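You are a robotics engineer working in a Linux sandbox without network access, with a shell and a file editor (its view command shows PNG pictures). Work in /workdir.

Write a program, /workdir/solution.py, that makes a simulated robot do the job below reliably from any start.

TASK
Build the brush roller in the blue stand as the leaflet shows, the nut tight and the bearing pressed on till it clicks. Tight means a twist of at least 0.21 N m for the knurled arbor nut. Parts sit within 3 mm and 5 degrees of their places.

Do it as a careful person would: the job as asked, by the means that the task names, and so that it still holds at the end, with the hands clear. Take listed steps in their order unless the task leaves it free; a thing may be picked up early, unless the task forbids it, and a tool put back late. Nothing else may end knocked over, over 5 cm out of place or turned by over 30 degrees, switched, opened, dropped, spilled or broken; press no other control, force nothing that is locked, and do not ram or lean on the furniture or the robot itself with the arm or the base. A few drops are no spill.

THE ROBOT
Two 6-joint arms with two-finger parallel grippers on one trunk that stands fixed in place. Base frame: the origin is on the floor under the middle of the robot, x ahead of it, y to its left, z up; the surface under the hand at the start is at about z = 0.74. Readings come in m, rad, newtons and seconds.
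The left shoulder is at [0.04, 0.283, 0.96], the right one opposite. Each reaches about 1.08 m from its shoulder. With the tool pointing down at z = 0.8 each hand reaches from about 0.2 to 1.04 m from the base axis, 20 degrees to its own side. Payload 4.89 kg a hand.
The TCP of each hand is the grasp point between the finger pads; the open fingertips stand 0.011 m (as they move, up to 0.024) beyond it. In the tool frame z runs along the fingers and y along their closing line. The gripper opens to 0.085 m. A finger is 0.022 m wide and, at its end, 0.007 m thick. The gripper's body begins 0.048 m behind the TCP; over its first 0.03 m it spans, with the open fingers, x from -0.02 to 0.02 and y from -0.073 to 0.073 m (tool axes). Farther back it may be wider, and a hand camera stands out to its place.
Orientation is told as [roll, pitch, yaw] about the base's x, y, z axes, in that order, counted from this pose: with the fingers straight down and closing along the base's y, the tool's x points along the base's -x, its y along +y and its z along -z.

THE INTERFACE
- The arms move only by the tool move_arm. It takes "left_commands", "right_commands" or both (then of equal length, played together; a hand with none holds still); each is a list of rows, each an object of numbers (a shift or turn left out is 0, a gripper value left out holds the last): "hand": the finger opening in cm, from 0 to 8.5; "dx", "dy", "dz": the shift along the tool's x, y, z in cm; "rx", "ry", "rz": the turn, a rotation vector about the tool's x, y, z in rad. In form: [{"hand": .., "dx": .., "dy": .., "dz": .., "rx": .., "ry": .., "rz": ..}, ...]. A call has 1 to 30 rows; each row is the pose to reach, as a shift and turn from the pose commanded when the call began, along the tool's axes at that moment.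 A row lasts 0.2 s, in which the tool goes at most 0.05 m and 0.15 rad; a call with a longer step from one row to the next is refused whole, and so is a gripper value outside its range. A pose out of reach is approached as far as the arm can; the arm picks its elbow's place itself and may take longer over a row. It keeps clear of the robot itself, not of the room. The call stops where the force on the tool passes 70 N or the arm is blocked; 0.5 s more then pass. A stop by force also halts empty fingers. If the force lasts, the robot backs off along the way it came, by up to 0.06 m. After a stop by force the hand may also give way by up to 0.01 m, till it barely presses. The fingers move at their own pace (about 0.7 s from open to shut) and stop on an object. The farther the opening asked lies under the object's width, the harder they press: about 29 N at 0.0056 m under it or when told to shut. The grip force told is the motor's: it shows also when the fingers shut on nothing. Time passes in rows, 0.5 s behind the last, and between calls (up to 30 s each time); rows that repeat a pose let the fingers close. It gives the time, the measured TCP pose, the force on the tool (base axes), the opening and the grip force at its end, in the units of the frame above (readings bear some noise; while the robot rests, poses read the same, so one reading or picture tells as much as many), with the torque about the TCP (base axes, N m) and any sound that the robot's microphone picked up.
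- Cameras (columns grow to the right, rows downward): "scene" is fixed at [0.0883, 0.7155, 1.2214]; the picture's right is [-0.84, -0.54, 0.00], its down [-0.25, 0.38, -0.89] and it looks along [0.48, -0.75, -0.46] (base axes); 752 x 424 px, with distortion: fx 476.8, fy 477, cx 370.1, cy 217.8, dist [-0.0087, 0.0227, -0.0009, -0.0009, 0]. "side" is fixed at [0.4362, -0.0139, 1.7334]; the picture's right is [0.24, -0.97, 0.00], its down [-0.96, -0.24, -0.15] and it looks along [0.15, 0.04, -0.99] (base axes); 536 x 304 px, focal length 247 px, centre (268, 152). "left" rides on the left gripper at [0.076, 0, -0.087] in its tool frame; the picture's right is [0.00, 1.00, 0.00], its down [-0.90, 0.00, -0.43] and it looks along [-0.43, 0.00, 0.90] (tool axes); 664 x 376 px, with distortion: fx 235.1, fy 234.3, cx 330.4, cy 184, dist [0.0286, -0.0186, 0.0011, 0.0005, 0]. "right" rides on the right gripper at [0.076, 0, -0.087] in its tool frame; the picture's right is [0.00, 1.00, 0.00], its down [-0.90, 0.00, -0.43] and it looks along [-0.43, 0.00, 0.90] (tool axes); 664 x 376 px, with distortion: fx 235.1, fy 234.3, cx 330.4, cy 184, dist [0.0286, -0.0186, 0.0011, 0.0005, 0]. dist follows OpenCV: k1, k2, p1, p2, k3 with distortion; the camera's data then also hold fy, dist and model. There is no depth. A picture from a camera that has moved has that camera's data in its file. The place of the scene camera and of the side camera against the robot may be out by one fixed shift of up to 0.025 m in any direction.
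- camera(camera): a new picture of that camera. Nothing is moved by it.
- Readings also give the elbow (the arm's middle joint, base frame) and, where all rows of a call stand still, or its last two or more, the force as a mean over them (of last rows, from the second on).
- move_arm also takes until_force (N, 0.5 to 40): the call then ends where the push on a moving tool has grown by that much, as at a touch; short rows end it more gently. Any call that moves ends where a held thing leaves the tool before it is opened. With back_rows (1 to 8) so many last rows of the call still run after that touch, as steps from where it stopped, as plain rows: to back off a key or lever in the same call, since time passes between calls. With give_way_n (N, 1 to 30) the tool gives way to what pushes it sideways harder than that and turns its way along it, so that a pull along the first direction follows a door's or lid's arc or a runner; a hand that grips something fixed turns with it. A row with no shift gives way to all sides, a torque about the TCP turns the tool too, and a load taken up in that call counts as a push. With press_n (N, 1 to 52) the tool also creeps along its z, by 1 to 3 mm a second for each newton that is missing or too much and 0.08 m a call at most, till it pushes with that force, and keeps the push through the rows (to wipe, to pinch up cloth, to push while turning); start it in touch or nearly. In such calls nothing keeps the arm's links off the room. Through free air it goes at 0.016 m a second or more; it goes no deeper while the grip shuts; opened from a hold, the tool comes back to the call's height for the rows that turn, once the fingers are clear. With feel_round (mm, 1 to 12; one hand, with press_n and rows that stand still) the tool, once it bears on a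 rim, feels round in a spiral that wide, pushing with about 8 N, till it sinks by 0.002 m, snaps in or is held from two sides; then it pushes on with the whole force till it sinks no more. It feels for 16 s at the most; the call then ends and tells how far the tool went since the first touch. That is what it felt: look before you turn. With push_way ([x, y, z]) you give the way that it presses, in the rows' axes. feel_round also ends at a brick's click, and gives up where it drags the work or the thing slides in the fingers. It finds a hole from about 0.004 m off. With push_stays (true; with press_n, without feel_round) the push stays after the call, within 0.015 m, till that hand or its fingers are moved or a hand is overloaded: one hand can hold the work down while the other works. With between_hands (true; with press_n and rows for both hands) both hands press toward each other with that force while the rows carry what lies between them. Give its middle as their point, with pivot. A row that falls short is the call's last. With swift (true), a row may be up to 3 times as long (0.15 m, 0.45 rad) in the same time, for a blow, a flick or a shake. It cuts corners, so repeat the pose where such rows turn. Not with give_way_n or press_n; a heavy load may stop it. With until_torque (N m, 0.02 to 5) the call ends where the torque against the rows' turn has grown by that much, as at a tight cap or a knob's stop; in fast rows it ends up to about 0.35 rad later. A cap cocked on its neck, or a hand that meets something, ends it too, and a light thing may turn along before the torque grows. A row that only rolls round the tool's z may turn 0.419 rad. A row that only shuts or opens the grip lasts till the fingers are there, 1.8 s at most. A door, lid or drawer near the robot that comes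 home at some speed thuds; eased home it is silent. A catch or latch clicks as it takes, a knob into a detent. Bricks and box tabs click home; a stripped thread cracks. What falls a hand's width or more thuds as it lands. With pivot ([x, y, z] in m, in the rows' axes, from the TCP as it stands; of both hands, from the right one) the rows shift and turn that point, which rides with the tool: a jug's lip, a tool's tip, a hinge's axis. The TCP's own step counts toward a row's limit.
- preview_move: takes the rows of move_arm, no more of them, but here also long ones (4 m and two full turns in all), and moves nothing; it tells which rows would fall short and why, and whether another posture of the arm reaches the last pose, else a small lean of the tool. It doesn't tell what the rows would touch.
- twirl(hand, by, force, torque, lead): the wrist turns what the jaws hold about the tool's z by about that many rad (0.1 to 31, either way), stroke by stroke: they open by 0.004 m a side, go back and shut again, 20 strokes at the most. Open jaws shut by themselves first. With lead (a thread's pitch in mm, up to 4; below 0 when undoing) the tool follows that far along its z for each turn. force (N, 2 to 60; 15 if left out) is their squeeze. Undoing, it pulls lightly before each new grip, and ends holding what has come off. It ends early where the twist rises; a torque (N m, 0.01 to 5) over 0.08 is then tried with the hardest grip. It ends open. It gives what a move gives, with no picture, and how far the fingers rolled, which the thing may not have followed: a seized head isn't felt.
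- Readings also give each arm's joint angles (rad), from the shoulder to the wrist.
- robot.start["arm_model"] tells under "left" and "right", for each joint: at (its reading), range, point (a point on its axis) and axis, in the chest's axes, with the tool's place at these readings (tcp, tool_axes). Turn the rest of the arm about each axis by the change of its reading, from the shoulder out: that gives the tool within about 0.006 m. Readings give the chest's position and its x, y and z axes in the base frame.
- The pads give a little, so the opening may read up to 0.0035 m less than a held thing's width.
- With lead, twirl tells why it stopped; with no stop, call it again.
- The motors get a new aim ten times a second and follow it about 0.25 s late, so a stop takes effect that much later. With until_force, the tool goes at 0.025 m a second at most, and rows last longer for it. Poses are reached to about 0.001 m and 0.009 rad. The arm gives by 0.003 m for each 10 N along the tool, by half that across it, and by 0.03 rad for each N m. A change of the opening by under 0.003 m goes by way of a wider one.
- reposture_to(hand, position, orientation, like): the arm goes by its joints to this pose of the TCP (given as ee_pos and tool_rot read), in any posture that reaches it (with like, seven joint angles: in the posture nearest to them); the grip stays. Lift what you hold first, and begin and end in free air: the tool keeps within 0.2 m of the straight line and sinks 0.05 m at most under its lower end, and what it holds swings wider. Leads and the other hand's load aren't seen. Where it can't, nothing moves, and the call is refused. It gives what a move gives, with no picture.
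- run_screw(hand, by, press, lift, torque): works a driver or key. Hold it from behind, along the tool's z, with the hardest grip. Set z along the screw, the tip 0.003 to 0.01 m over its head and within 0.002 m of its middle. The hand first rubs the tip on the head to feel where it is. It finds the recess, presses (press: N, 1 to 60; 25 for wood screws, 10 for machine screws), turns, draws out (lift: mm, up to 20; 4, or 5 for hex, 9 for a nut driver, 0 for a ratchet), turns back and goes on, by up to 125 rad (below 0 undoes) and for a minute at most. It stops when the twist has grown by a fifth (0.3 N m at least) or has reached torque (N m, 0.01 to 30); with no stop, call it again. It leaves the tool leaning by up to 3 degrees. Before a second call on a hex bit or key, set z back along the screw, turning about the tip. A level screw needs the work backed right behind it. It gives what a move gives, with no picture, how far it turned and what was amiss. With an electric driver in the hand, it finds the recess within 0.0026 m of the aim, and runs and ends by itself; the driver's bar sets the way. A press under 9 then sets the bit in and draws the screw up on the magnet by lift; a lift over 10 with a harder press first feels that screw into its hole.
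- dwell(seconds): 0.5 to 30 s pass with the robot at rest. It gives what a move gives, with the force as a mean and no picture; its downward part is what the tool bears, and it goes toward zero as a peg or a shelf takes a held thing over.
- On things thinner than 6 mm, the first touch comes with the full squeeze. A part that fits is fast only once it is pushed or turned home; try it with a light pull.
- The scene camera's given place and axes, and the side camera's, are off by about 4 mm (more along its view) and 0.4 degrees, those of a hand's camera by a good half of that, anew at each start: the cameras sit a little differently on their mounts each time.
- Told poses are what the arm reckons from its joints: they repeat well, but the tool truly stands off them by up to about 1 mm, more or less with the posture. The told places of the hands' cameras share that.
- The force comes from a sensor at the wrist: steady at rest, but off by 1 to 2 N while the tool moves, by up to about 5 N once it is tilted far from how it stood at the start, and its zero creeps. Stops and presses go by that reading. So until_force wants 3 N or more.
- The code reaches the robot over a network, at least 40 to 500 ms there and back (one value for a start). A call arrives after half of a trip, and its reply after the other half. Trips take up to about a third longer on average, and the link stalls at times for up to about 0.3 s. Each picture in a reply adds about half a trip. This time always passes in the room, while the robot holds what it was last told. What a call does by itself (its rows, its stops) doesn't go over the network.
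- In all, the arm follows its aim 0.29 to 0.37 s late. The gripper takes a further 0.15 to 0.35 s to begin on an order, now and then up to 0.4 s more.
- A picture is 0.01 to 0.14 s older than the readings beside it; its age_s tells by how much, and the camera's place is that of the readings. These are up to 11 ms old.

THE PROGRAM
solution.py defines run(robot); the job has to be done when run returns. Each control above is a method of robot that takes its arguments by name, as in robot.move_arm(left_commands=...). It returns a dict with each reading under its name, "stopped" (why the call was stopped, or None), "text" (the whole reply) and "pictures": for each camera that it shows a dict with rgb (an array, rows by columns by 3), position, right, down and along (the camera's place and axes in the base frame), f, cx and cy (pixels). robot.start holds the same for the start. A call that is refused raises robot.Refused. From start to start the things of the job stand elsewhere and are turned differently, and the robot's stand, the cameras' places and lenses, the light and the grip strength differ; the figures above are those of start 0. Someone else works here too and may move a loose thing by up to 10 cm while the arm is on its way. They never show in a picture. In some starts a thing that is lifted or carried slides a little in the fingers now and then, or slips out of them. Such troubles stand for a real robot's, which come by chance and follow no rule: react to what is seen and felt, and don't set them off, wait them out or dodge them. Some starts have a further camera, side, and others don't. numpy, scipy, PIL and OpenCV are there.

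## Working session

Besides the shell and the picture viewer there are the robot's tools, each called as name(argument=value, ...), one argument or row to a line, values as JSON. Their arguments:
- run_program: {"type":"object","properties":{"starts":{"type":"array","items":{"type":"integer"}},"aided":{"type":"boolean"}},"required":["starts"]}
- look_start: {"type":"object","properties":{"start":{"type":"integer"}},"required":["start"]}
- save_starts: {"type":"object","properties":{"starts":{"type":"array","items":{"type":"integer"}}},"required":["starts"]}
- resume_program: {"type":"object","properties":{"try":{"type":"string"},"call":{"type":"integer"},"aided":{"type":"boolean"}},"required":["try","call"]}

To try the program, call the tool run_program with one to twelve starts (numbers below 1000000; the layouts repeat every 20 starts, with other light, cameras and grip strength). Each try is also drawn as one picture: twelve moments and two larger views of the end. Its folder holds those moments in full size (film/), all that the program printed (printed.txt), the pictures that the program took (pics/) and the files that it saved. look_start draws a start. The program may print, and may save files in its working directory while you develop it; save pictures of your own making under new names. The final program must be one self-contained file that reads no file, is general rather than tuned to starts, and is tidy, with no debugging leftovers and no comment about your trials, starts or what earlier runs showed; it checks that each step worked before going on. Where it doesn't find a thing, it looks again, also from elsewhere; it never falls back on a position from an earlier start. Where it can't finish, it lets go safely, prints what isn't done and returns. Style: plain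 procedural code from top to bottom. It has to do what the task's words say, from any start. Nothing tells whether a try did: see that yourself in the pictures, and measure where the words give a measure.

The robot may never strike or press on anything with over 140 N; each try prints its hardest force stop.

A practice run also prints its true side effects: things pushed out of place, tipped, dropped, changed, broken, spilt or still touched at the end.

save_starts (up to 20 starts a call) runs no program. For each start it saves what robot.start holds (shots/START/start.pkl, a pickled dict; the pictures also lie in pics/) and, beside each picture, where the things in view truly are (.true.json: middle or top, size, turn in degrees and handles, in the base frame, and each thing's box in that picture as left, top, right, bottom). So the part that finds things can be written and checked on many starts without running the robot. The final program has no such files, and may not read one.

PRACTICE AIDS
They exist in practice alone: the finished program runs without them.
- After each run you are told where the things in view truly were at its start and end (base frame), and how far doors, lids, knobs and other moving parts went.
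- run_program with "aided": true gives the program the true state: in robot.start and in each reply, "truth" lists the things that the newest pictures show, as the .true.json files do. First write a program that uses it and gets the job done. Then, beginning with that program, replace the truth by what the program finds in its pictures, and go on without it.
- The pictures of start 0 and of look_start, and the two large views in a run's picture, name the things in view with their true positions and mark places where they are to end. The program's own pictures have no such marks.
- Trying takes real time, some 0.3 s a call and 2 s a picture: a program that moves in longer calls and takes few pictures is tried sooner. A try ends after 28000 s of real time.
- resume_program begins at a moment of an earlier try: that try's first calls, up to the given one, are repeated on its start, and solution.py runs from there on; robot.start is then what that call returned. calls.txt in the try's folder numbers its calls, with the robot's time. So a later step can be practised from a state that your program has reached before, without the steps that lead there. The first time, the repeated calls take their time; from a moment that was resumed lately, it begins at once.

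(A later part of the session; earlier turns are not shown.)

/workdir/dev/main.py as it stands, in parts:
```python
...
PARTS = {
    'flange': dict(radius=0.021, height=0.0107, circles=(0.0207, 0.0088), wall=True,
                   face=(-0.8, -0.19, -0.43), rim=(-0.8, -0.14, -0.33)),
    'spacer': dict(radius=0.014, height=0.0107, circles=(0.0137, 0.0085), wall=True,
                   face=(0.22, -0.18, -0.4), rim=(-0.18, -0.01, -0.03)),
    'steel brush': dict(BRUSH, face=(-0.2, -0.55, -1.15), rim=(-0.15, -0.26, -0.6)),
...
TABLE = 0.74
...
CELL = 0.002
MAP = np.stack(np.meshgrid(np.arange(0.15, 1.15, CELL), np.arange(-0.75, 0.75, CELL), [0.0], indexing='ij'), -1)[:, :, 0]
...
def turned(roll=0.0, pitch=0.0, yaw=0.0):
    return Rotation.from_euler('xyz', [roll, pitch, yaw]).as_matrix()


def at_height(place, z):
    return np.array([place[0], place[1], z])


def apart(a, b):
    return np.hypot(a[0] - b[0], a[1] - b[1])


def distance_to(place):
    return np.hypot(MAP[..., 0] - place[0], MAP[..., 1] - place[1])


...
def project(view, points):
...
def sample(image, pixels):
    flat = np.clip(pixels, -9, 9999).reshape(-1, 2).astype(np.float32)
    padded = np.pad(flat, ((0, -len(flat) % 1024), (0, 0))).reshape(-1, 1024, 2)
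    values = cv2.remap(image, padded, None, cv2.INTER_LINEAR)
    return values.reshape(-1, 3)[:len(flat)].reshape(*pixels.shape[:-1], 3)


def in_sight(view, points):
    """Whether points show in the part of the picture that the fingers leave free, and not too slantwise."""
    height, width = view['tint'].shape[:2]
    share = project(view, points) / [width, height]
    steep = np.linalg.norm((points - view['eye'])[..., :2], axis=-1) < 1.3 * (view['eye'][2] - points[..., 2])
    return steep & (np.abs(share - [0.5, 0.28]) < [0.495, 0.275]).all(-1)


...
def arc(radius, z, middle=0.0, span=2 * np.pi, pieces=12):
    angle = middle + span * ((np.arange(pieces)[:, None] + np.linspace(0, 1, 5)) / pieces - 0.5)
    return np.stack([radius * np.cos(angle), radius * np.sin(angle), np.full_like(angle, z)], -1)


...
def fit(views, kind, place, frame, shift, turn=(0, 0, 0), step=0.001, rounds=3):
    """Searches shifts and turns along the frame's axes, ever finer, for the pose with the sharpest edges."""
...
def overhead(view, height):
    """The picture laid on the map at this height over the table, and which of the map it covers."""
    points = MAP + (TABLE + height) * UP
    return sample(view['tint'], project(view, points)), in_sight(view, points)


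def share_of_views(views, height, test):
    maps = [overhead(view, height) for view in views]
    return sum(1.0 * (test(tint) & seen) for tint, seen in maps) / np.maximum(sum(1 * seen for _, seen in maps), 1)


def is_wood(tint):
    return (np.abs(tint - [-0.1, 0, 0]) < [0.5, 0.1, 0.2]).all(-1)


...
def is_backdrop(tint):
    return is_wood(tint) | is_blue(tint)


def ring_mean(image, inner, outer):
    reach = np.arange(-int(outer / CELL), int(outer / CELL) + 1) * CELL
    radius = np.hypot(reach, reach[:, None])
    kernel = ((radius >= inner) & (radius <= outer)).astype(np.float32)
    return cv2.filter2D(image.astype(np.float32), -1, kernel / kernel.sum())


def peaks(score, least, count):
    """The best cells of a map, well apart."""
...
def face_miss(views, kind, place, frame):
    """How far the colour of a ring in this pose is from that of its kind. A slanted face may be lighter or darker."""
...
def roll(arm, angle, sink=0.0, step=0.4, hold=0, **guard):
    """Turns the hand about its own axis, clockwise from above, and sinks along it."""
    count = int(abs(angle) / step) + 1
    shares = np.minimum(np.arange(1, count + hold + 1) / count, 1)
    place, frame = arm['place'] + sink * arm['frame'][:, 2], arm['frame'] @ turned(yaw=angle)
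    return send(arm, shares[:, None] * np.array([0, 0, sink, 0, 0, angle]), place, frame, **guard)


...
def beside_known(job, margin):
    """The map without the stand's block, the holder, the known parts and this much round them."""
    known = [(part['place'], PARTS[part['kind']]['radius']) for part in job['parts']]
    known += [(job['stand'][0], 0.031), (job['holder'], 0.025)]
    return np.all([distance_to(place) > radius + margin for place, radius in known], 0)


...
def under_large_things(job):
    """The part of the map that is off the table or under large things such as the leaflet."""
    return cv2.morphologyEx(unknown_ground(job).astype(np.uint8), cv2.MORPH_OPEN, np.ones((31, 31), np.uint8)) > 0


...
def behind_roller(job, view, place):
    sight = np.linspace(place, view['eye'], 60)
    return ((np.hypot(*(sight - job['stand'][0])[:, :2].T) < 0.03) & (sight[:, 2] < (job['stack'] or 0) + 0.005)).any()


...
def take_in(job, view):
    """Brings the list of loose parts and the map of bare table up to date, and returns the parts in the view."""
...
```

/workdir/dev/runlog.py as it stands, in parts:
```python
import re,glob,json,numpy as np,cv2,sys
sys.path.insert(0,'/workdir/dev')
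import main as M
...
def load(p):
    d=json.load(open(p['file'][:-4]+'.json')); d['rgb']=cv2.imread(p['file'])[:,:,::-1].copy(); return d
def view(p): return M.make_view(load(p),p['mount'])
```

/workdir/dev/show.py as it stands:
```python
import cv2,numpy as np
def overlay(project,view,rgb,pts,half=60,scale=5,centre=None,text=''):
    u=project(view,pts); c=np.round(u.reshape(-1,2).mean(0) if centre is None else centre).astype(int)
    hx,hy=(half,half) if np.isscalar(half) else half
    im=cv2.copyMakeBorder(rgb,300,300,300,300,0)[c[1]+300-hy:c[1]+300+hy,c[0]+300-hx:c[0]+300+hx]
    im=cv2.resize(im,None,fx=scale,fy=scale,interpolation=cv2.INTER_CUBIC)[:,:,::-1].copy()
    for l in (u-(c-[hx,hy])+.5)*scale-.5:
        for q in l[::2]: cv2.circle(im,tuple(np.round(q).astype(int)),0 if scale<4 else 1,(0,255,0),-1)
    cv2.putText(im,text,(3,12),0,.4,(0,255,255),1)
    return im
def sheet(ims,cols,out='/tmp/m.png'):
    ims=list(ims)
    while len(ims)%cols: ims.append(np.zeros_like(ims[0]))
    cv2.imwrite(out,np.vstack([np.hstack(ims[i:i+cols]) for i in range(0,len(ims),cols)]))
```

View /tmp/m.png

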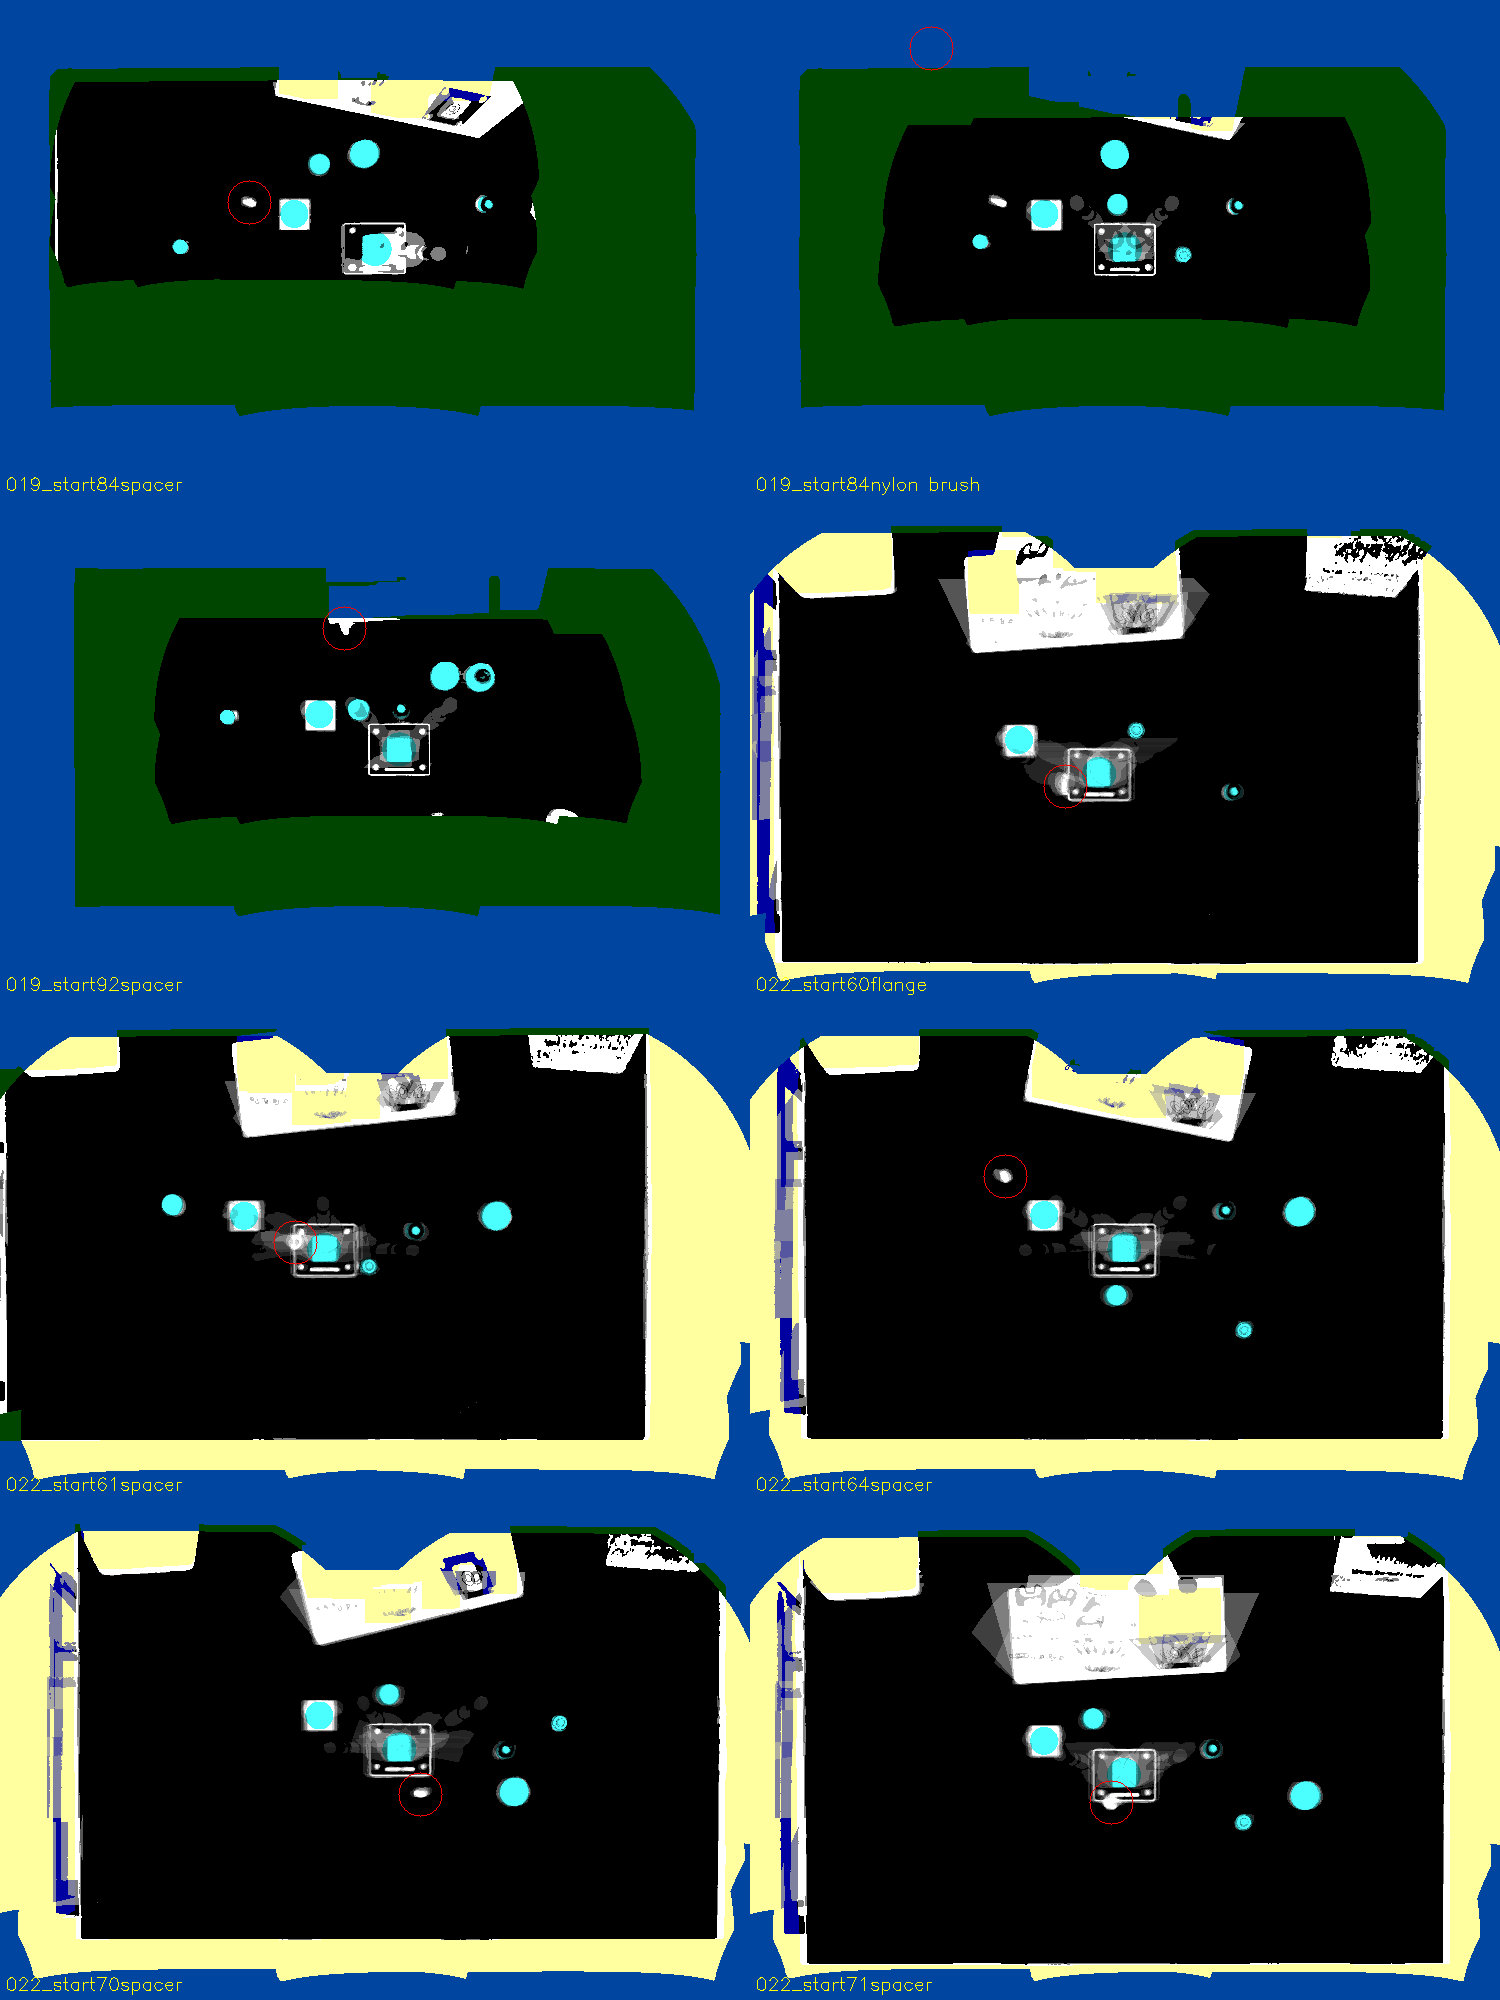

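```bash
cd /workdir && cat > dev/fixcases2.py <<'E'
import sys,pickle; sys.path.insert(0,'/workdir/dev')
from main import *
from runlog import view
from multiprocessing import Pool
C=pickle.load(open('/tmp/cases2.pkl','rb'))
def f(c):
    V0=[view(p) for p in c['first']]; V=[view(p) for p in c['pics']]
    j0=dict(c['job'],parts=[],stack=None,bare=np.zeros(MAP.shape[:2],bool))
    for v in V0: take_in(j0,v)
    c['parts0']=j0['parts']
    c['odd0']=share_of_views(V0,0.012,lambda t:~is_backdrop(t)).astype(np.float32)
    c['odd']=share_of_views(V,0.012,lambda t:~is_backdrop(t)).astype(np.float32)
    c['woods']=[np.packbits(is_wood(t)&s) for t,s in (overhead(v,0.0) for v in V0+V)]
    del c['maps']
    return c
C=Pool(2).map(f,C)
pickle.dump(C,open('/tmp/cases3.pkl','wb'))
E
time python3 dev/fixcases2.py && cat > dev/t_odd3.py <<'E'
import sys,pickle; sys.path.insert(0,'/workdir/dev')
from main import *
from show import sheet
C=pickle.load(open('/tmp/cases3.pkl','rb'))
def opened(m,n): return cv2.morphologyEx(m.astype(np.uint8),cv2.MORPH_OPEN,np.ones((n,n),np.uint8))>0
ims=[]
for k,c in enumerate(C):
    job=c['job']; R=PARTS[c['kind']]['radius']
    job['bare']=np.any([opened(np.unpackbits(w)[:MAP[...,0].size].reshape(MAP.shape[:2]),9) for w in c['woods']],0)
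    job['parts']=[p for p in job['parts'] if apart(p['place'],c['centre'])>0.02]
    keep=np.all([distance_to(p['place'])>PARTS[p['kind']]['radius']+0.012 for p in c['parts0']],0)
    fixed=cv2.dilate(c['odd0']*keep,np.ones((3,3)))
    out=[]
    for mode in (0,1):
        large=ring_mean(under_large_things(job),0,0.012)>0.01
        odd=np.maximum(c['odd']-mode*fixed,0)*beside_known(job,0.003)*~large
        score=ring_mean(odd,0,R)-0.7*ring_mean(odd,R+0.006,R+0.02)
        P=peaks(score,0.08,7)
        out.append(' '.join(('*%.2f*' if apart(MAP[p],c['centre'])<0.02 else '%.2f')%score[p] for p in P))
    print(k,c['run'],c['kind'],c['tilt'],'\n     ',out[0],'\n     ',out[1],[tuple((MAP[p][:2]*1000).astype(int).tolist()) for p in P[:3]])
    if k in (4,10,7,15,17,19,22,24):
        im=np.stack([odd*255]*3,-1); im[...,0][large]=160
        im=np.ascontiguousarray(im.astype(np.uint8))
        i,j=((c['centre'][:2]-MAP[0,0,:2])/CELL).astype(int)
        cv2.circle(im,(j,i),22,(0,0,255),1)
        ims.append(cv2.putText(np.ascontiguousarray(im[::-1,::-1]),c['run']+c['kind'],(5,490),0,.6,(0,255,255),1))
sheet(ims,2)
E
python3 dev/t_odd3.py
```

```text
0 019_start80 spacer 0.0 
      *0.81* 0.53 0.43 0.42 0.40 0.38 0.36 
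      *0.34* 0.27 0.24 0.18 0.17 0.11 0.09 [(656, 56), (716, 26), (690, -45)]
1 019_start81 spacer 38.0 
      *0.89* 0.53 0.45 0.44 0.38 0.37 0.36 
      *0.70* 0.24 0.23 0.20 0.18 0.16 0.14 [(664, 170), (744, 2), (742, 192)]
2 019_start81 spacer 15.0 
      0.93 *0.91* 0.76 0.70 0.65 0.50 0.48 
      0.93 0.76 0.52 *0.52* 0.50 0.48 0.32 [(964, -171), (974, 322), (676, 170)]
3 019_start82 bearing 0.0 
      0.92 *0.74* 0.40 0.39 0.36 0.33 0.32 
      0.92 *0.64* 0.40 0.21 0.21 0.20 0.19 [(816, 496), (698, 98), (516, 32)]
4 019_start84 spacer 90.0 
      0.75 0.75 0.68 0.67 *0.65* 0.64 0.60 
      0.75 0.75 0.67 0.65 *0.60* 0.55 0.47 [(974, -261), (920, -247), (948, -279)]
5 019_start84 nylon brush 90.0 
      0.29 0.25 0.24 0.23 0.21 0.21 0.20 
      0.18 0.18 0.12 0.11 0.10 0.09 [(734, 258), (756, 246), (756, 272)]
6 019_start90 spacer 12.0 
      *0.93* 0.81 0.66 0.63 0.62 0.46 0.42 
      *0.88* 0.81 0.72 0.44 0.42 0.33 0.28 [(688, 68), (700, -363), (646, -131)]
7 019_start92 spacer 90.0 
      0.79 *0.68* 0.51 0.45 0.43 0.43 0.40 
      0.79 *0.48* 0.43 0.22 0.20 0.19 0.19 [(516, -359), (890, 56), (524, -383)]
8 019_start92 spacer 0.0 
      *0.75* 0.71 0.68 0.49 0.46 0.46 0.45 
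      0.57 0.53 0.46 0.35 0.35 *0.27* 0.23 [(888, 58), (644, -127), (640, -179)]
9 019_start92 brass brush 5.0 
      *0.84* 0.48 0.42 0.38 0.37 0.36 0.26 
      *0.80* 0.42 0.38 0.36 0.33 0.32 0.29 [(720, -75), (514, -371), (732, -53)]
10 019_start92 nylon brush 137.0 
      0.51 0.43 *0.38* 0.37 0.30 0.23 0.23 
      *0.36* 0.26 0.25 0.24 0.23 0.21 0.17 [(894, -27), (714, -55), (640, -153)]
11 019_start94 spacer 0.0 
      *0.74* 0.51 0.50 0.48 0.41 0.39 0.37 
      *0.51* 0.34 0.29 0.25 0.20 0.19 0.16 [(692, 98), (630, 404), (764, -293)]
12 019_start94 nut 150.0 
      0.61 0.38 0.38 0.37 0.34 0.33 0.30 
      0.43 *0.27* 0.25 0.22 0.18 0.18 0.13 [(694, 100), (738, 80), (630, 408)]
13 019_start96 brass brush 44.0 
      *0.37* 0.29 0.23 0.22 0.21 0.19 0.17 
      *0.35* 0.17 0.16 0.14 0.13 0.13 0.11 [(864, 8), (846, -9), (846, 26)]
14 019_start96 nut 174.0 
      0.59 0.52 0.49 0.43 0.41 0.35 *0.34* 
      0.60 0.49 *0.36* *0.30* 0.21 0.16 0.14 [(740, -47), (738, -73), (718, -35)]
15 022_start60 flange 90.0 
      *0.52* 0.37 0.35 0.30 0.28 0.28 0.26 
      *0.40* 0.28 0.27 0.20 0.19 *0.17* 0.16 [(582, 130), (970, 342), (964, -137)]
16 022_start60 flange 90.0 
      *0.53* 0.38 0.35 0.30 0.29 0.28 0.27 
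      *0.40* 0.28 0.27 0.20 0.18 *0.18* 0.14 [(582, 130), (970, 344), (964, -137)]
17 022_start61 spacer 0.0 
      0.92 0.84 0.81 0.77 0.76 0.76 0.76 
      0.76 0.74 0.65 0.58 0.30 *0.26* 0.22 [(882, 748), (938, 748), (910, 748)]
18 022_start61 spacer 0.0 
      0.91 0.84 0.79 0.77 0.77 0.76 0.76 
      0.77 0.76 0.62 0.41 0.34 0.31 *0.27* [(934, 748), (884, 748), (832, 748)]
19 022_start64 spacer 90 
      0.81 *0.76* 0.76 0.62 0.44 0.43 0.43 
      0.81 *0.76* 0.76 0.62 0.35 0.23 0.21 [(1026, -451), (796, 240), (1064, -431)]
20 022_start64 spacer 90 
      *0.76* 0.44 0.44 0.43 0.41 0.40 0.33 
      *0.76* 0.36 0.21 0.19 0.18 0.14 0.13 [(796, 240), (660, -65), (672, 82)]
21 022_start70 spacer 0 
      *0.84* 0.43 0.42 0.40 0.39 0.38 0.38 
      *0.35* 0.25 0.20 0.19 0.15 0.13 0.13 [(740, 78), (670, -131), (668, 6)]
22 022_start70 spacer 90.0 
      *0.64* 0.48 0.47 0.42 0.42 0.40 0.38 
      *0.65* 0.47 0.25 0.20 0.19 0.16 0.13 [(564, -91), (1016, -595), (670, -131)]
23 022_start70 spacer 90.0 
      *0.63* 0.47 0.44 0.42 0.41 0.40 0.38 
      *0.64* 0.26 0.21 0.19 0.14 0.13 0.13 [(564, -91), (672, -131), (668, 6)]
24 022_start71 spacer 49 
      *0.84* 0.56 0.54 0.49 0.47 0.47 0.44 
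      *0.59* 0.37 0.29 0.29 0.29 0.27 0.25 [(542, 28), (938, 248), (964, 250)]
real	1m22.506s
user	2m22.826s
sys	0m14.596s
```

View /tmp/m.png

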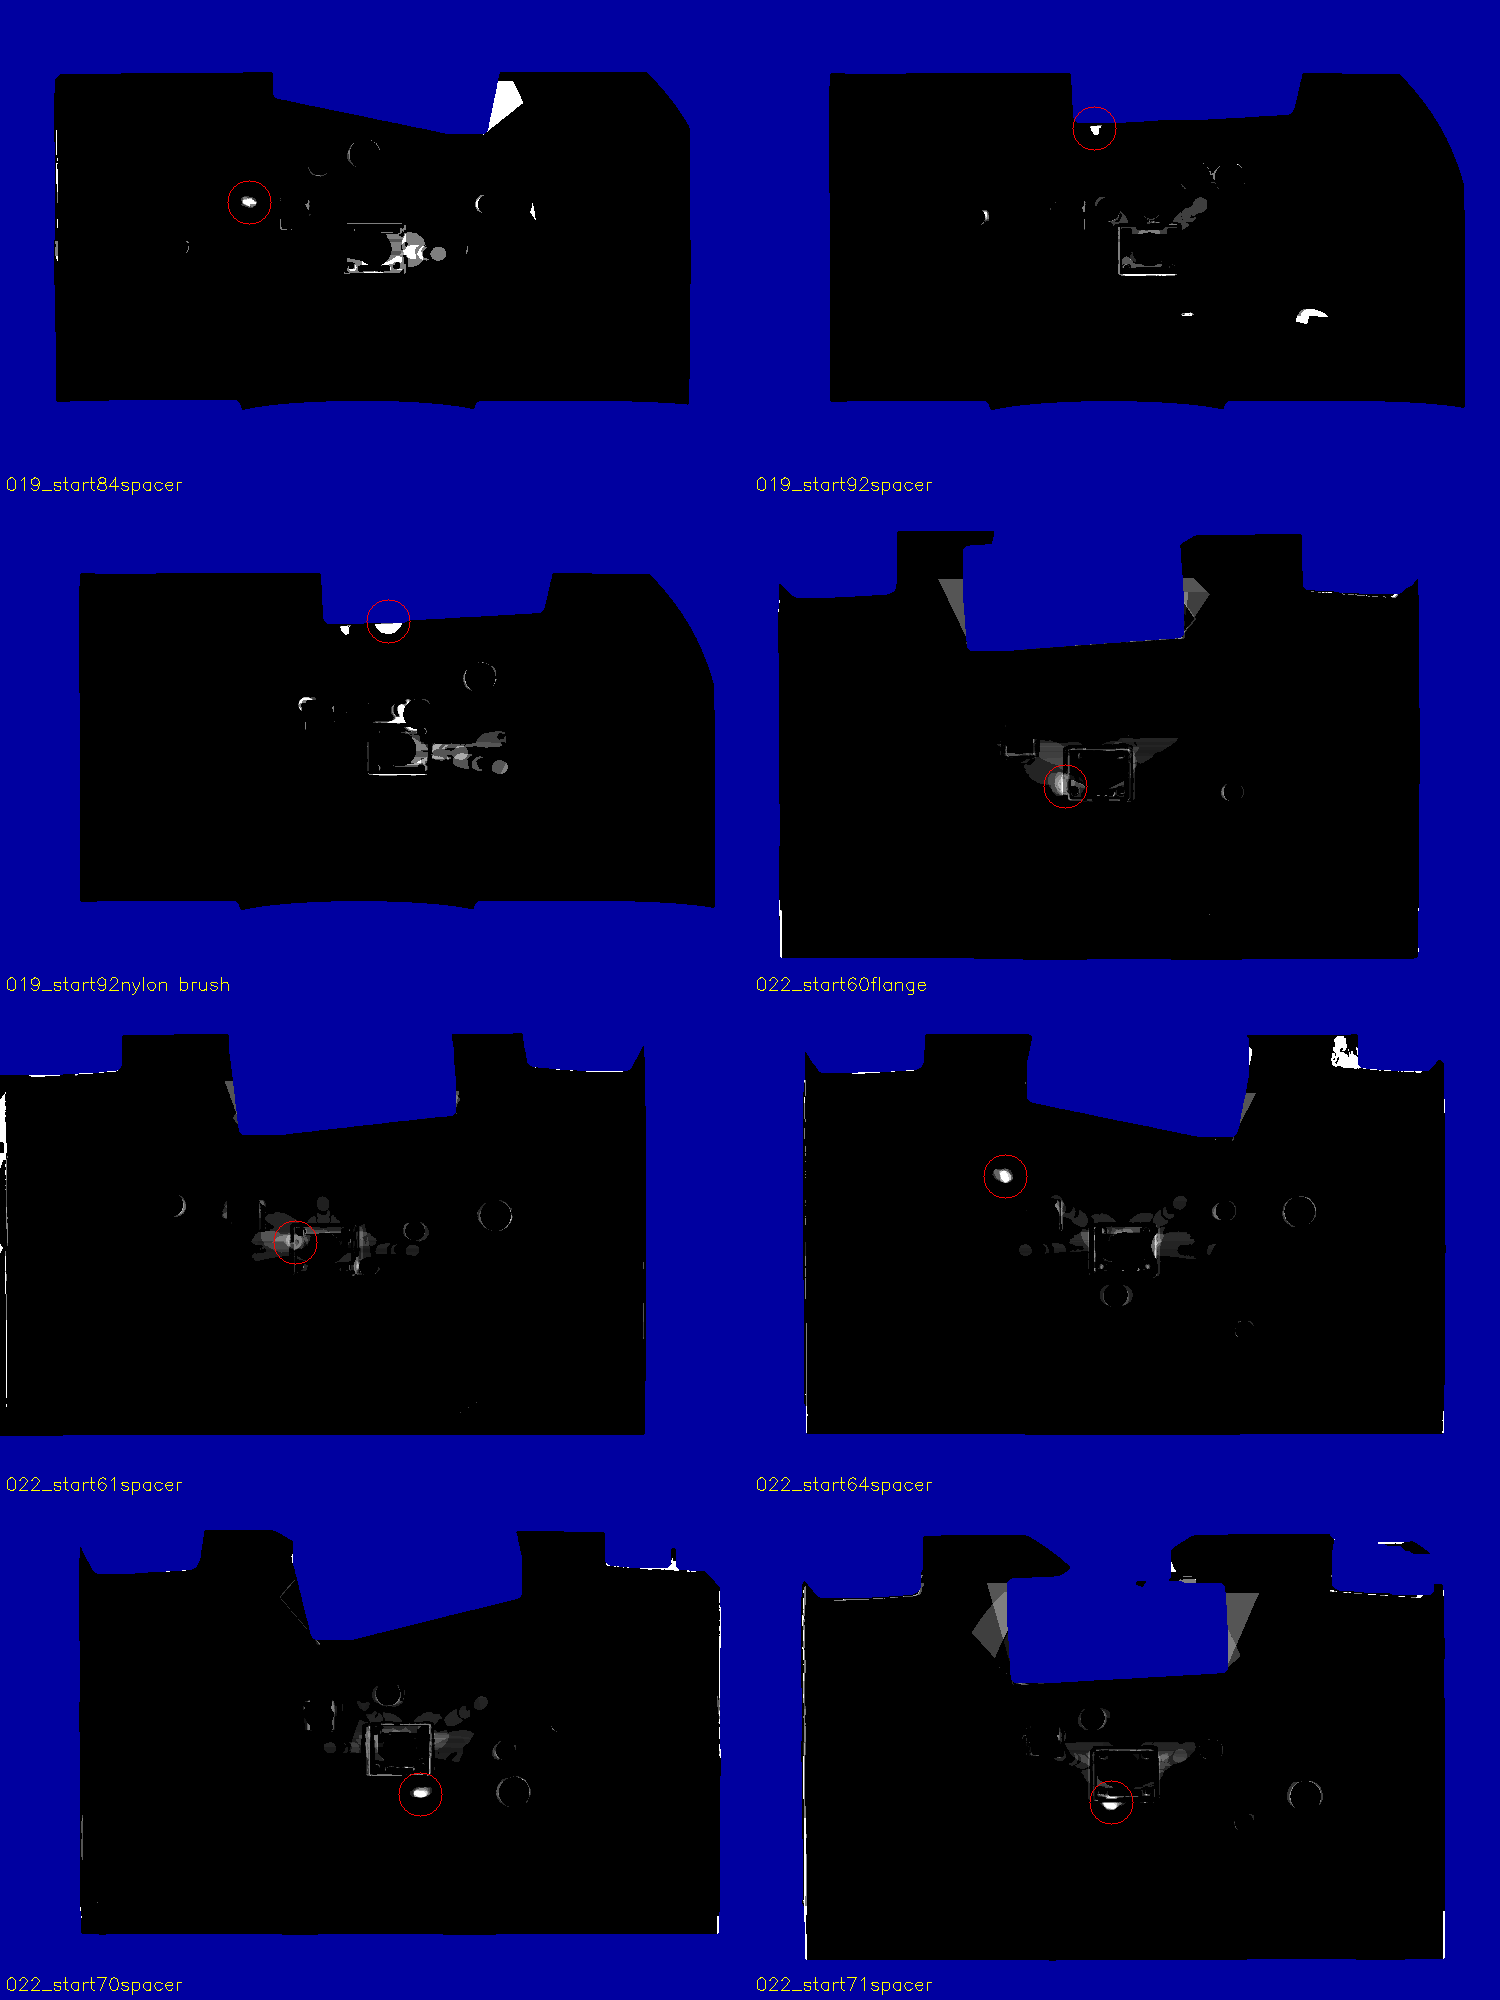

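```bash
cd /workdir && cat > dev/t_odd4.py <<'E'
import sys,pickle,time; sys.path.insert(0,'/workdir/dev')
from main import *
from runlog import view,load
from multiprocessing import Pool
cv2.setNumThreads(1)
np.set_printoptions(precision=0,suppress=True,linewidth=200)
C=pickle.load(open('/tmp/cases3.pkl','rb'))
def opened(m,n): return cv2.morphologyEx(m.astype(np.uint8),cv2.MORPH_OPEN,np.ones((n,n),np.uint8))>0
def cover(views,kind,place,frame):
    R,H=PARTS[kind]['radius'],PARTS[kind]['height']; ins=[];outs=[]
    for v in views:
        pts=np.concatenate([arc(0.85*R,z).reshape(-1,3) for z in (-0.2*H,-0.8*H)])
        ins.append(1-is_backdrop(sample(v['tint'],project(v,place+pts@frame.T))).mean())
        u=project(v,place+np.concatenate([arc(R,z).reshape(-1,3) for z in (0,-H)])@frame.T).astype(np.float32)
        hull=cv2.convexHull(u)[:,0]; hull=(hull[:,None]+np.linspace(0,1,4)[:,None]*(np.roll(hull,1,0)-hull)[:,None]).reshape(-1,2); d=hull-u.mean(0)
        outs.append(is_backdrop(sample(v['tint'],hull+3*d/np.linalg.norm(d,axis=1,keepdims=True))).mean())
    return np.mean(ins),np.mean(outs)
def askew(views, kind, spot):
    half, poses = PARTS[kind]['height'] / 2, []
    for tilt, count, step in ((0.0, 1, 0.0), (0.4, 6, np.pi / 3), (0.8, 10, np.pi / 5), (np.pi / 2, 8, np.pi / 8)):
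        for frame in (turned(pitch=tilt, yaw=k * step) for k in range(count)):
            place = at_height(spot, TABLE + 0.017) + half * frame[:, 2]
            poses.append(fit(views, kind, place, frame, (0.012, 0.012, 0.012), step=0.002, rounds=1))
    res=[]
    for place, frame, _ in sorted(poses, key=lambda pose: -pose[2])[:4]:
        place, frame, sharpness = fit(views, kind, place, frame, (0.002, 0.002, 0.002), (0.24, 0.24, 0), 0.002, 2)
        res.append((sharpness,face_miss(views, kind, place, frame),*cover(views,kind,place,frame),place-half*frame[:,2],frame[:,2]))
    return res
def f(k):
    c=C[k]; job=c['job']; kind=c['kind']; R=PARTS[kind]['radius']
    job['bare']=np.any([opened(np.unpackbits(w)[:MAP[...,0].size].reshape(MAP.shape[:2]),9) for w in c['woods']],0)
    job['parts']=[p for p in job['parts'] if apart(p['place'],c['centre'])>0.02]
    odd=c['odd']*beside_known(job,0.003)*(ring_mean(under_large_things(job),0,0.012)<0.01)*(distance_to(job['stand'][0])<0.5)
    score=ring_mean(odd,0,R)-0.7*ring_mean(odd,R+0.006,R+0.02)
    V=[view(p) for p in c['pics']+c['close']]; out=[]
    spots=[MAP[p] for p in peaks(score,0.08,5)]
    if all(apart(s,c['centre'])>0.02 for s in spots): spots.append(c['centre']+0.004)
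    for s in spots:
        spot=at_height(s,TABLE+0.012)
        vs=sorted([v for v in V if in_sight(v,spot) and not behind_roller(job,v,spot)],key=lambda v:np.linalg.norm(v['eye']-spot))[:4]
        if vs: out.append((spot,len(vs),askew(vs,kind,spot)))
    line=[]
    for spot,n,res in out:
        s,m,i,o,p,a=max(res,key=lambda r:r[0]-0.1*r[1])
        line.append(('\n    *%s t%.0f '%((p-c['centre'])*1000,np.degrees(np.arccos(abs(a[2])))) if apart(spot,c['centre'])<0.02 else '\n     %s '%(spot[:2]*1000))+'s%.1f m%.0f in%.2f out%.2f n%d  L%.2f'%(s,m,i,o,n,s-0.1*m))
    print(k,c['run'],kind,c['tilt'],''.join(line),flush=True)
    return k,out
ks=[k for k in range(len(C)) if k not in (5,16,18,23)]
pickle.dump(Pool(2).map(f,ks,1),open('/tmp/askew.pkl','wb'))
E
time python3 dev/t_odd4.py
```

```text
0 019_start80 spacer 0.0 
    *[-1.  0.  1.] t7 s5.2 m1 in1.00 out0.64 n3  L5.12
     [648. 188.] s3.0 m1 in1.00 out0.47 n4  L2.89
     [642. 226.] s5.3 m0 in0.91 out0.91 n4  L5.24
     [642.   2.] s2.6 m8 in0.40 out0.62 n4  L1.76
     [688. 186.] s3.0 m1 in1.00 out0.53 n4  L2.89
1 019_start81 spacer 38.0 
    *[ 1. -0. -0.] t39 s5.5 m0 in1.00 out0.91 n4  L5.51
     [698. 238.] s3.5 m1 in1.00 out0.42 n4  L3.38
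     [694.  50.] s2.8 m1 in0.40 out0.73 n4  L2.70
     [738. 236.] s3.2 m1 in1.00 out0.55 n4  L3.13
     [694. 150.] s3.4 m8 in0.47 out0.47 n4  L2.64
2 019_start81 spacer 15.0 
     [ 964. -172.] s6.3 m8 in1.00 out0.02 n1  L5.55
    *[-0.  2. -0.] t15 s5.3 m0 in1.00 out0.55 n2  L5.31
     [974. 322.] s3.8 m18 in0.43 out0.06 n2  L2.04
     [674. 166.] s5.1 m8 in1.00 out0.42 n2  L4.26
4 019_start84 spacer 90.0 
     [ 974. -262.] s5.9 m8 in1.00 out0.00 n1  L5.06
     [ 920. -248.] s6.6 m8 in1.00 out0.41 n1  L5.81
     [ 948. -280.] s7.0 m8 in1.00 out0.49 n1  L6.15
    *[ 4. -2.  6.] t51 s3.7 m2 in0.59 out1.00 n4  L3.58
6 019_start90 spacer 12.0 
    *[ 0. -1. -1.] t8 s4.8 m0 in1.00 out0.84 n2  L4.78
     [ 700. -364.] s4.7 m8 in0.80 out0.59 n1  L3.89
     [ 646. -132.] s4.3 m8 in0.96 out0.27 n1  L3.51
3 019_start82 bearing 0.0 
     [816. 496.] s6.0 m8 in0.32 out0.98 n1  L5.24
    *[-0.  1. -1.] t3 s5.1 m5 in0.88 out0.60 n2  L4.63
     [516.  32.] s3.2 m8 in0.78 out0.72 n2  L2.42
     [698. 240.] s3.7 m8 in0.97 out0.24 n4  L2.94
     [694.  52.] s4.0 m8 in0.19 out0.93 n3  L3.24
7 019_start92 spacer 90.0 
     [ 516. -360.] s4.6 m8 in1.00 out0.39 n1  L3.82
    *[  8. -20.  -3.] t60 s7.0 m8 in0.32 out0.34 n1  L6.17
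     [698.  88.] s3.8 m1 in1.00 out0.44 n4  L3.76
     [692.   0.] s3.4 m8 in0.24 out0.64 n4  L2.64
     [ 524. -384.] s3.9 m8 in0.03 out0.73 n1  L3.10
8 019_start92 spacer 0.0 
    *[-0.  1.  0.] t2 s5.8 m0 in1.00 out0.58 n4  L5.74
     [892.  58.] s6.3 m8 in1.00 out0.25 n2  L5.50
     [ 640. -180.] s3.7 m8 in0.49 out0.71 n2  L2.91
10 019_start92 nylon brush 137.0 
    *[-6. -1.  0.] t17 s5.0 m0 in0.85 out0.52 n1  L4.96
     [714. -50.] s4.8 m8 in0.88 out0.51 n4  L4.04
9 019_start92 brass brush 5.0 
    *[-0. -0.  1.] t5 s7.2 m0 in0.99 out0.68 n4  L7.21
     [696. -88.] s7.2 m0 in0.99 out0.69 n4  L7.17
     [ 514. -372.] s4.4 m8 in0.57 out1.00 n1  L3.60
     [710. -52.] s6.6 m0 in0.98 out0.66 n4  L6.56
     [ 718. -102.] s7.2 m0 in0.99 out0.69 n4  L7.20
11 019_start94 spacer 0.0 
    *[-2. -1.  1.] t7 s5.5 m0 in1.00 out0.55 n4  L5.43
     [736. 234.] s3.5 m1 in0.99 out0.57 n4  L3.39
     [692.  50.] s3.1 m8 in0.36 out0.58 n4  L2.29
     [698. 234.] s3.6 m1 in1.00 out0.44 n4  L3.52
     [606. 108.] s6.1 m8 in0.00 out0.28 n2  L5.28
13 019_start96 brass brush 44.0 
    *[0. 0. 0.] t37 s6.9 m1 in1.00 out0.46 n2  L6.81
     [682. -40.] s3.4 m8 in0.29 out0.62 n3  L2.60
     [680.  42.] s3.9 m8 in0.11 out0.80 n3  L3.07
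     [716. 134.] s4.3 m8 in0.94 out0.35 n4  L3.54
     [696. 152.] s3.8 m8 in0.94 out0.51 n4  L3.00
12 019_start94 nut 150.0 
     [696. 100.] s4.9 m20 in0.95 out0.52 n4  L2.91
     [614.  62.] s3.9 m8 in0.47 out0.73 n3  L3.06
     [696.  52.] s3.8 m8 in0.40 out0.52 n4  L2.97
     [736. 238.] s3.9 m8 in0.54 out0.50 n4  L3.11
     [696. 152.] s3.2 m8 in0.22 out0.82 n4  L2.39
    *[-0. -1.  1.] t26 s7.3 m1 in0.23 out0.52 n4  L7.24
14 019_start96 nut 174.0 
     [740. -48.] s4.2 m5 in0.45 out0.18 n4  L3.77
     [882.  76.] s6.7 m8 in0.00 out0.51 n2  L5.93
     [738. -74.] s3.8 m8 in0.93 out0.28 n4  L3.03
     [882.  50.] s6.6 m8 in0.00 out0.50 n2  L5.79
     [700. 140.] s4.0 m8 in0.87 out0.48 n4  L3.19
    *[ 0.  0. -1.] t5 s5.2 m2 in0.21 out0.24 n4  L5.02
15 022_start60 flange 90.0 
    *[-0.  1.  2.] t88 s3.2 m8 in0.97 out0.84 n4  L2.36
     [636.   6.] s3.3 m8 in0.33 out0.78 n4  L2.51
     [636.  96.] s3.1 m8 in0.33 out0.78 n4  L2.33
     [554.  52.] s3.8 m8 in0.51 out0.70 n4  L3.03
     [970. 342.] s4.2 m8 in0.54 out0.35 n3  L3.35
17 022_start61 spacer 0.0 
    *[-2.  1.  2.] t5 s6.3 m0 in0.97 out0.85 n4  L6.29
     [736. 232.] s3.4 m1 in0.90 out0.59 n4  L3.35
     [736. 286.] s3.3 m1 in0.91 out0.59 n4  L3.17
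     [604. 108.] s4.8 m8 in0.55 out0.81 n4  L4.00
     [604.  82.] s4.9 m8 in0.14 out0.58 n4  L4.13
19 022_start64 spacer 90 
    *[0. 1. 4.] t88 s4.1 m8 in1.00 out1.00 n4  L3.27
     [738. 134.] s3.3 m1 in0.99 out0.51 n4  L3.22
     [696. 136.] s4.1 m8 in0.93 out0.51 n4  L3.29
     [736. 186.] s3.3 m1 in0.95 out0.58 n4  L3.16
     [604. -12.] s4.6 m8 in0.44 out0.84 n4  L3.80
20 022_start64 spacer 90 
    *[-1.  1.  5.] t86 s4.3 m8 in0.99 out1.00 n4  L3.46
     [696. 136.] s4.6 m8 in0.97 out0.50 n4  L3.77
     [740. 134.] s3.3 m1 in0.97 out0.54 n4  L3.26
     [736. 186.] s4.0 m8 in0.72 out0.49 n4  L3.16
     [604.  10.] s5.1 m8 in0.16 out0.43 n4  L4.26
21 022_start70 spacer 0 
    *[-2.  3.  0.] t11 s5.1 m0 in1.00 out0.60 n4  L5.09
     [606. -40.] s5.1 m8 in0.17 out0.39 n4  L4.32
     [738. 134.] s3.7 m8 in0.89 out0.49 n4  L2.88
     [604. -66.] s4.8 m8 in0.15 out0.31 n4  L4.01
     [696.  86.] s3.9 m8 in0.93 out0.49 n4  L3.07
22 022_start70 spacer 90.0 
    *[0. 1. 4.] t90 s4.3 m8 in0.96 out1.00 n4  L3.52
     [736.  82.] s3.0 m1 in1.00 out0.52 n4  L2.91
     [738. 134.] s3.6 m8 in0.94 out0.49 n4  L2.78
     [604. -38.] s5.0 m8 in0.13 out0.49 n4  L4.19
     [696.  86.] s3.4 m1 in1.00 out0.51 n4  L3.28
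24 022_start71 spacer 49 
    *[0. 0. 1.] t50 s6.0 m0 in1.00 out0.79 n4  L5.96
     [ 998. -100.] s6.7 m8 in0.50 out0.20 n2  L5.94
     [ 990. -180.] s6.0 m8 in0.86 out0.53 n2  L5.16
     [686. 134.] s4.2 m8 in0.62 out0.49 n4  L3.37
     [644. 136.] s4.4 m8 in1.00 out0.33 n4  L3.63
real	6m7.533s
user	10m52.712s
sys	1m15.095s
```

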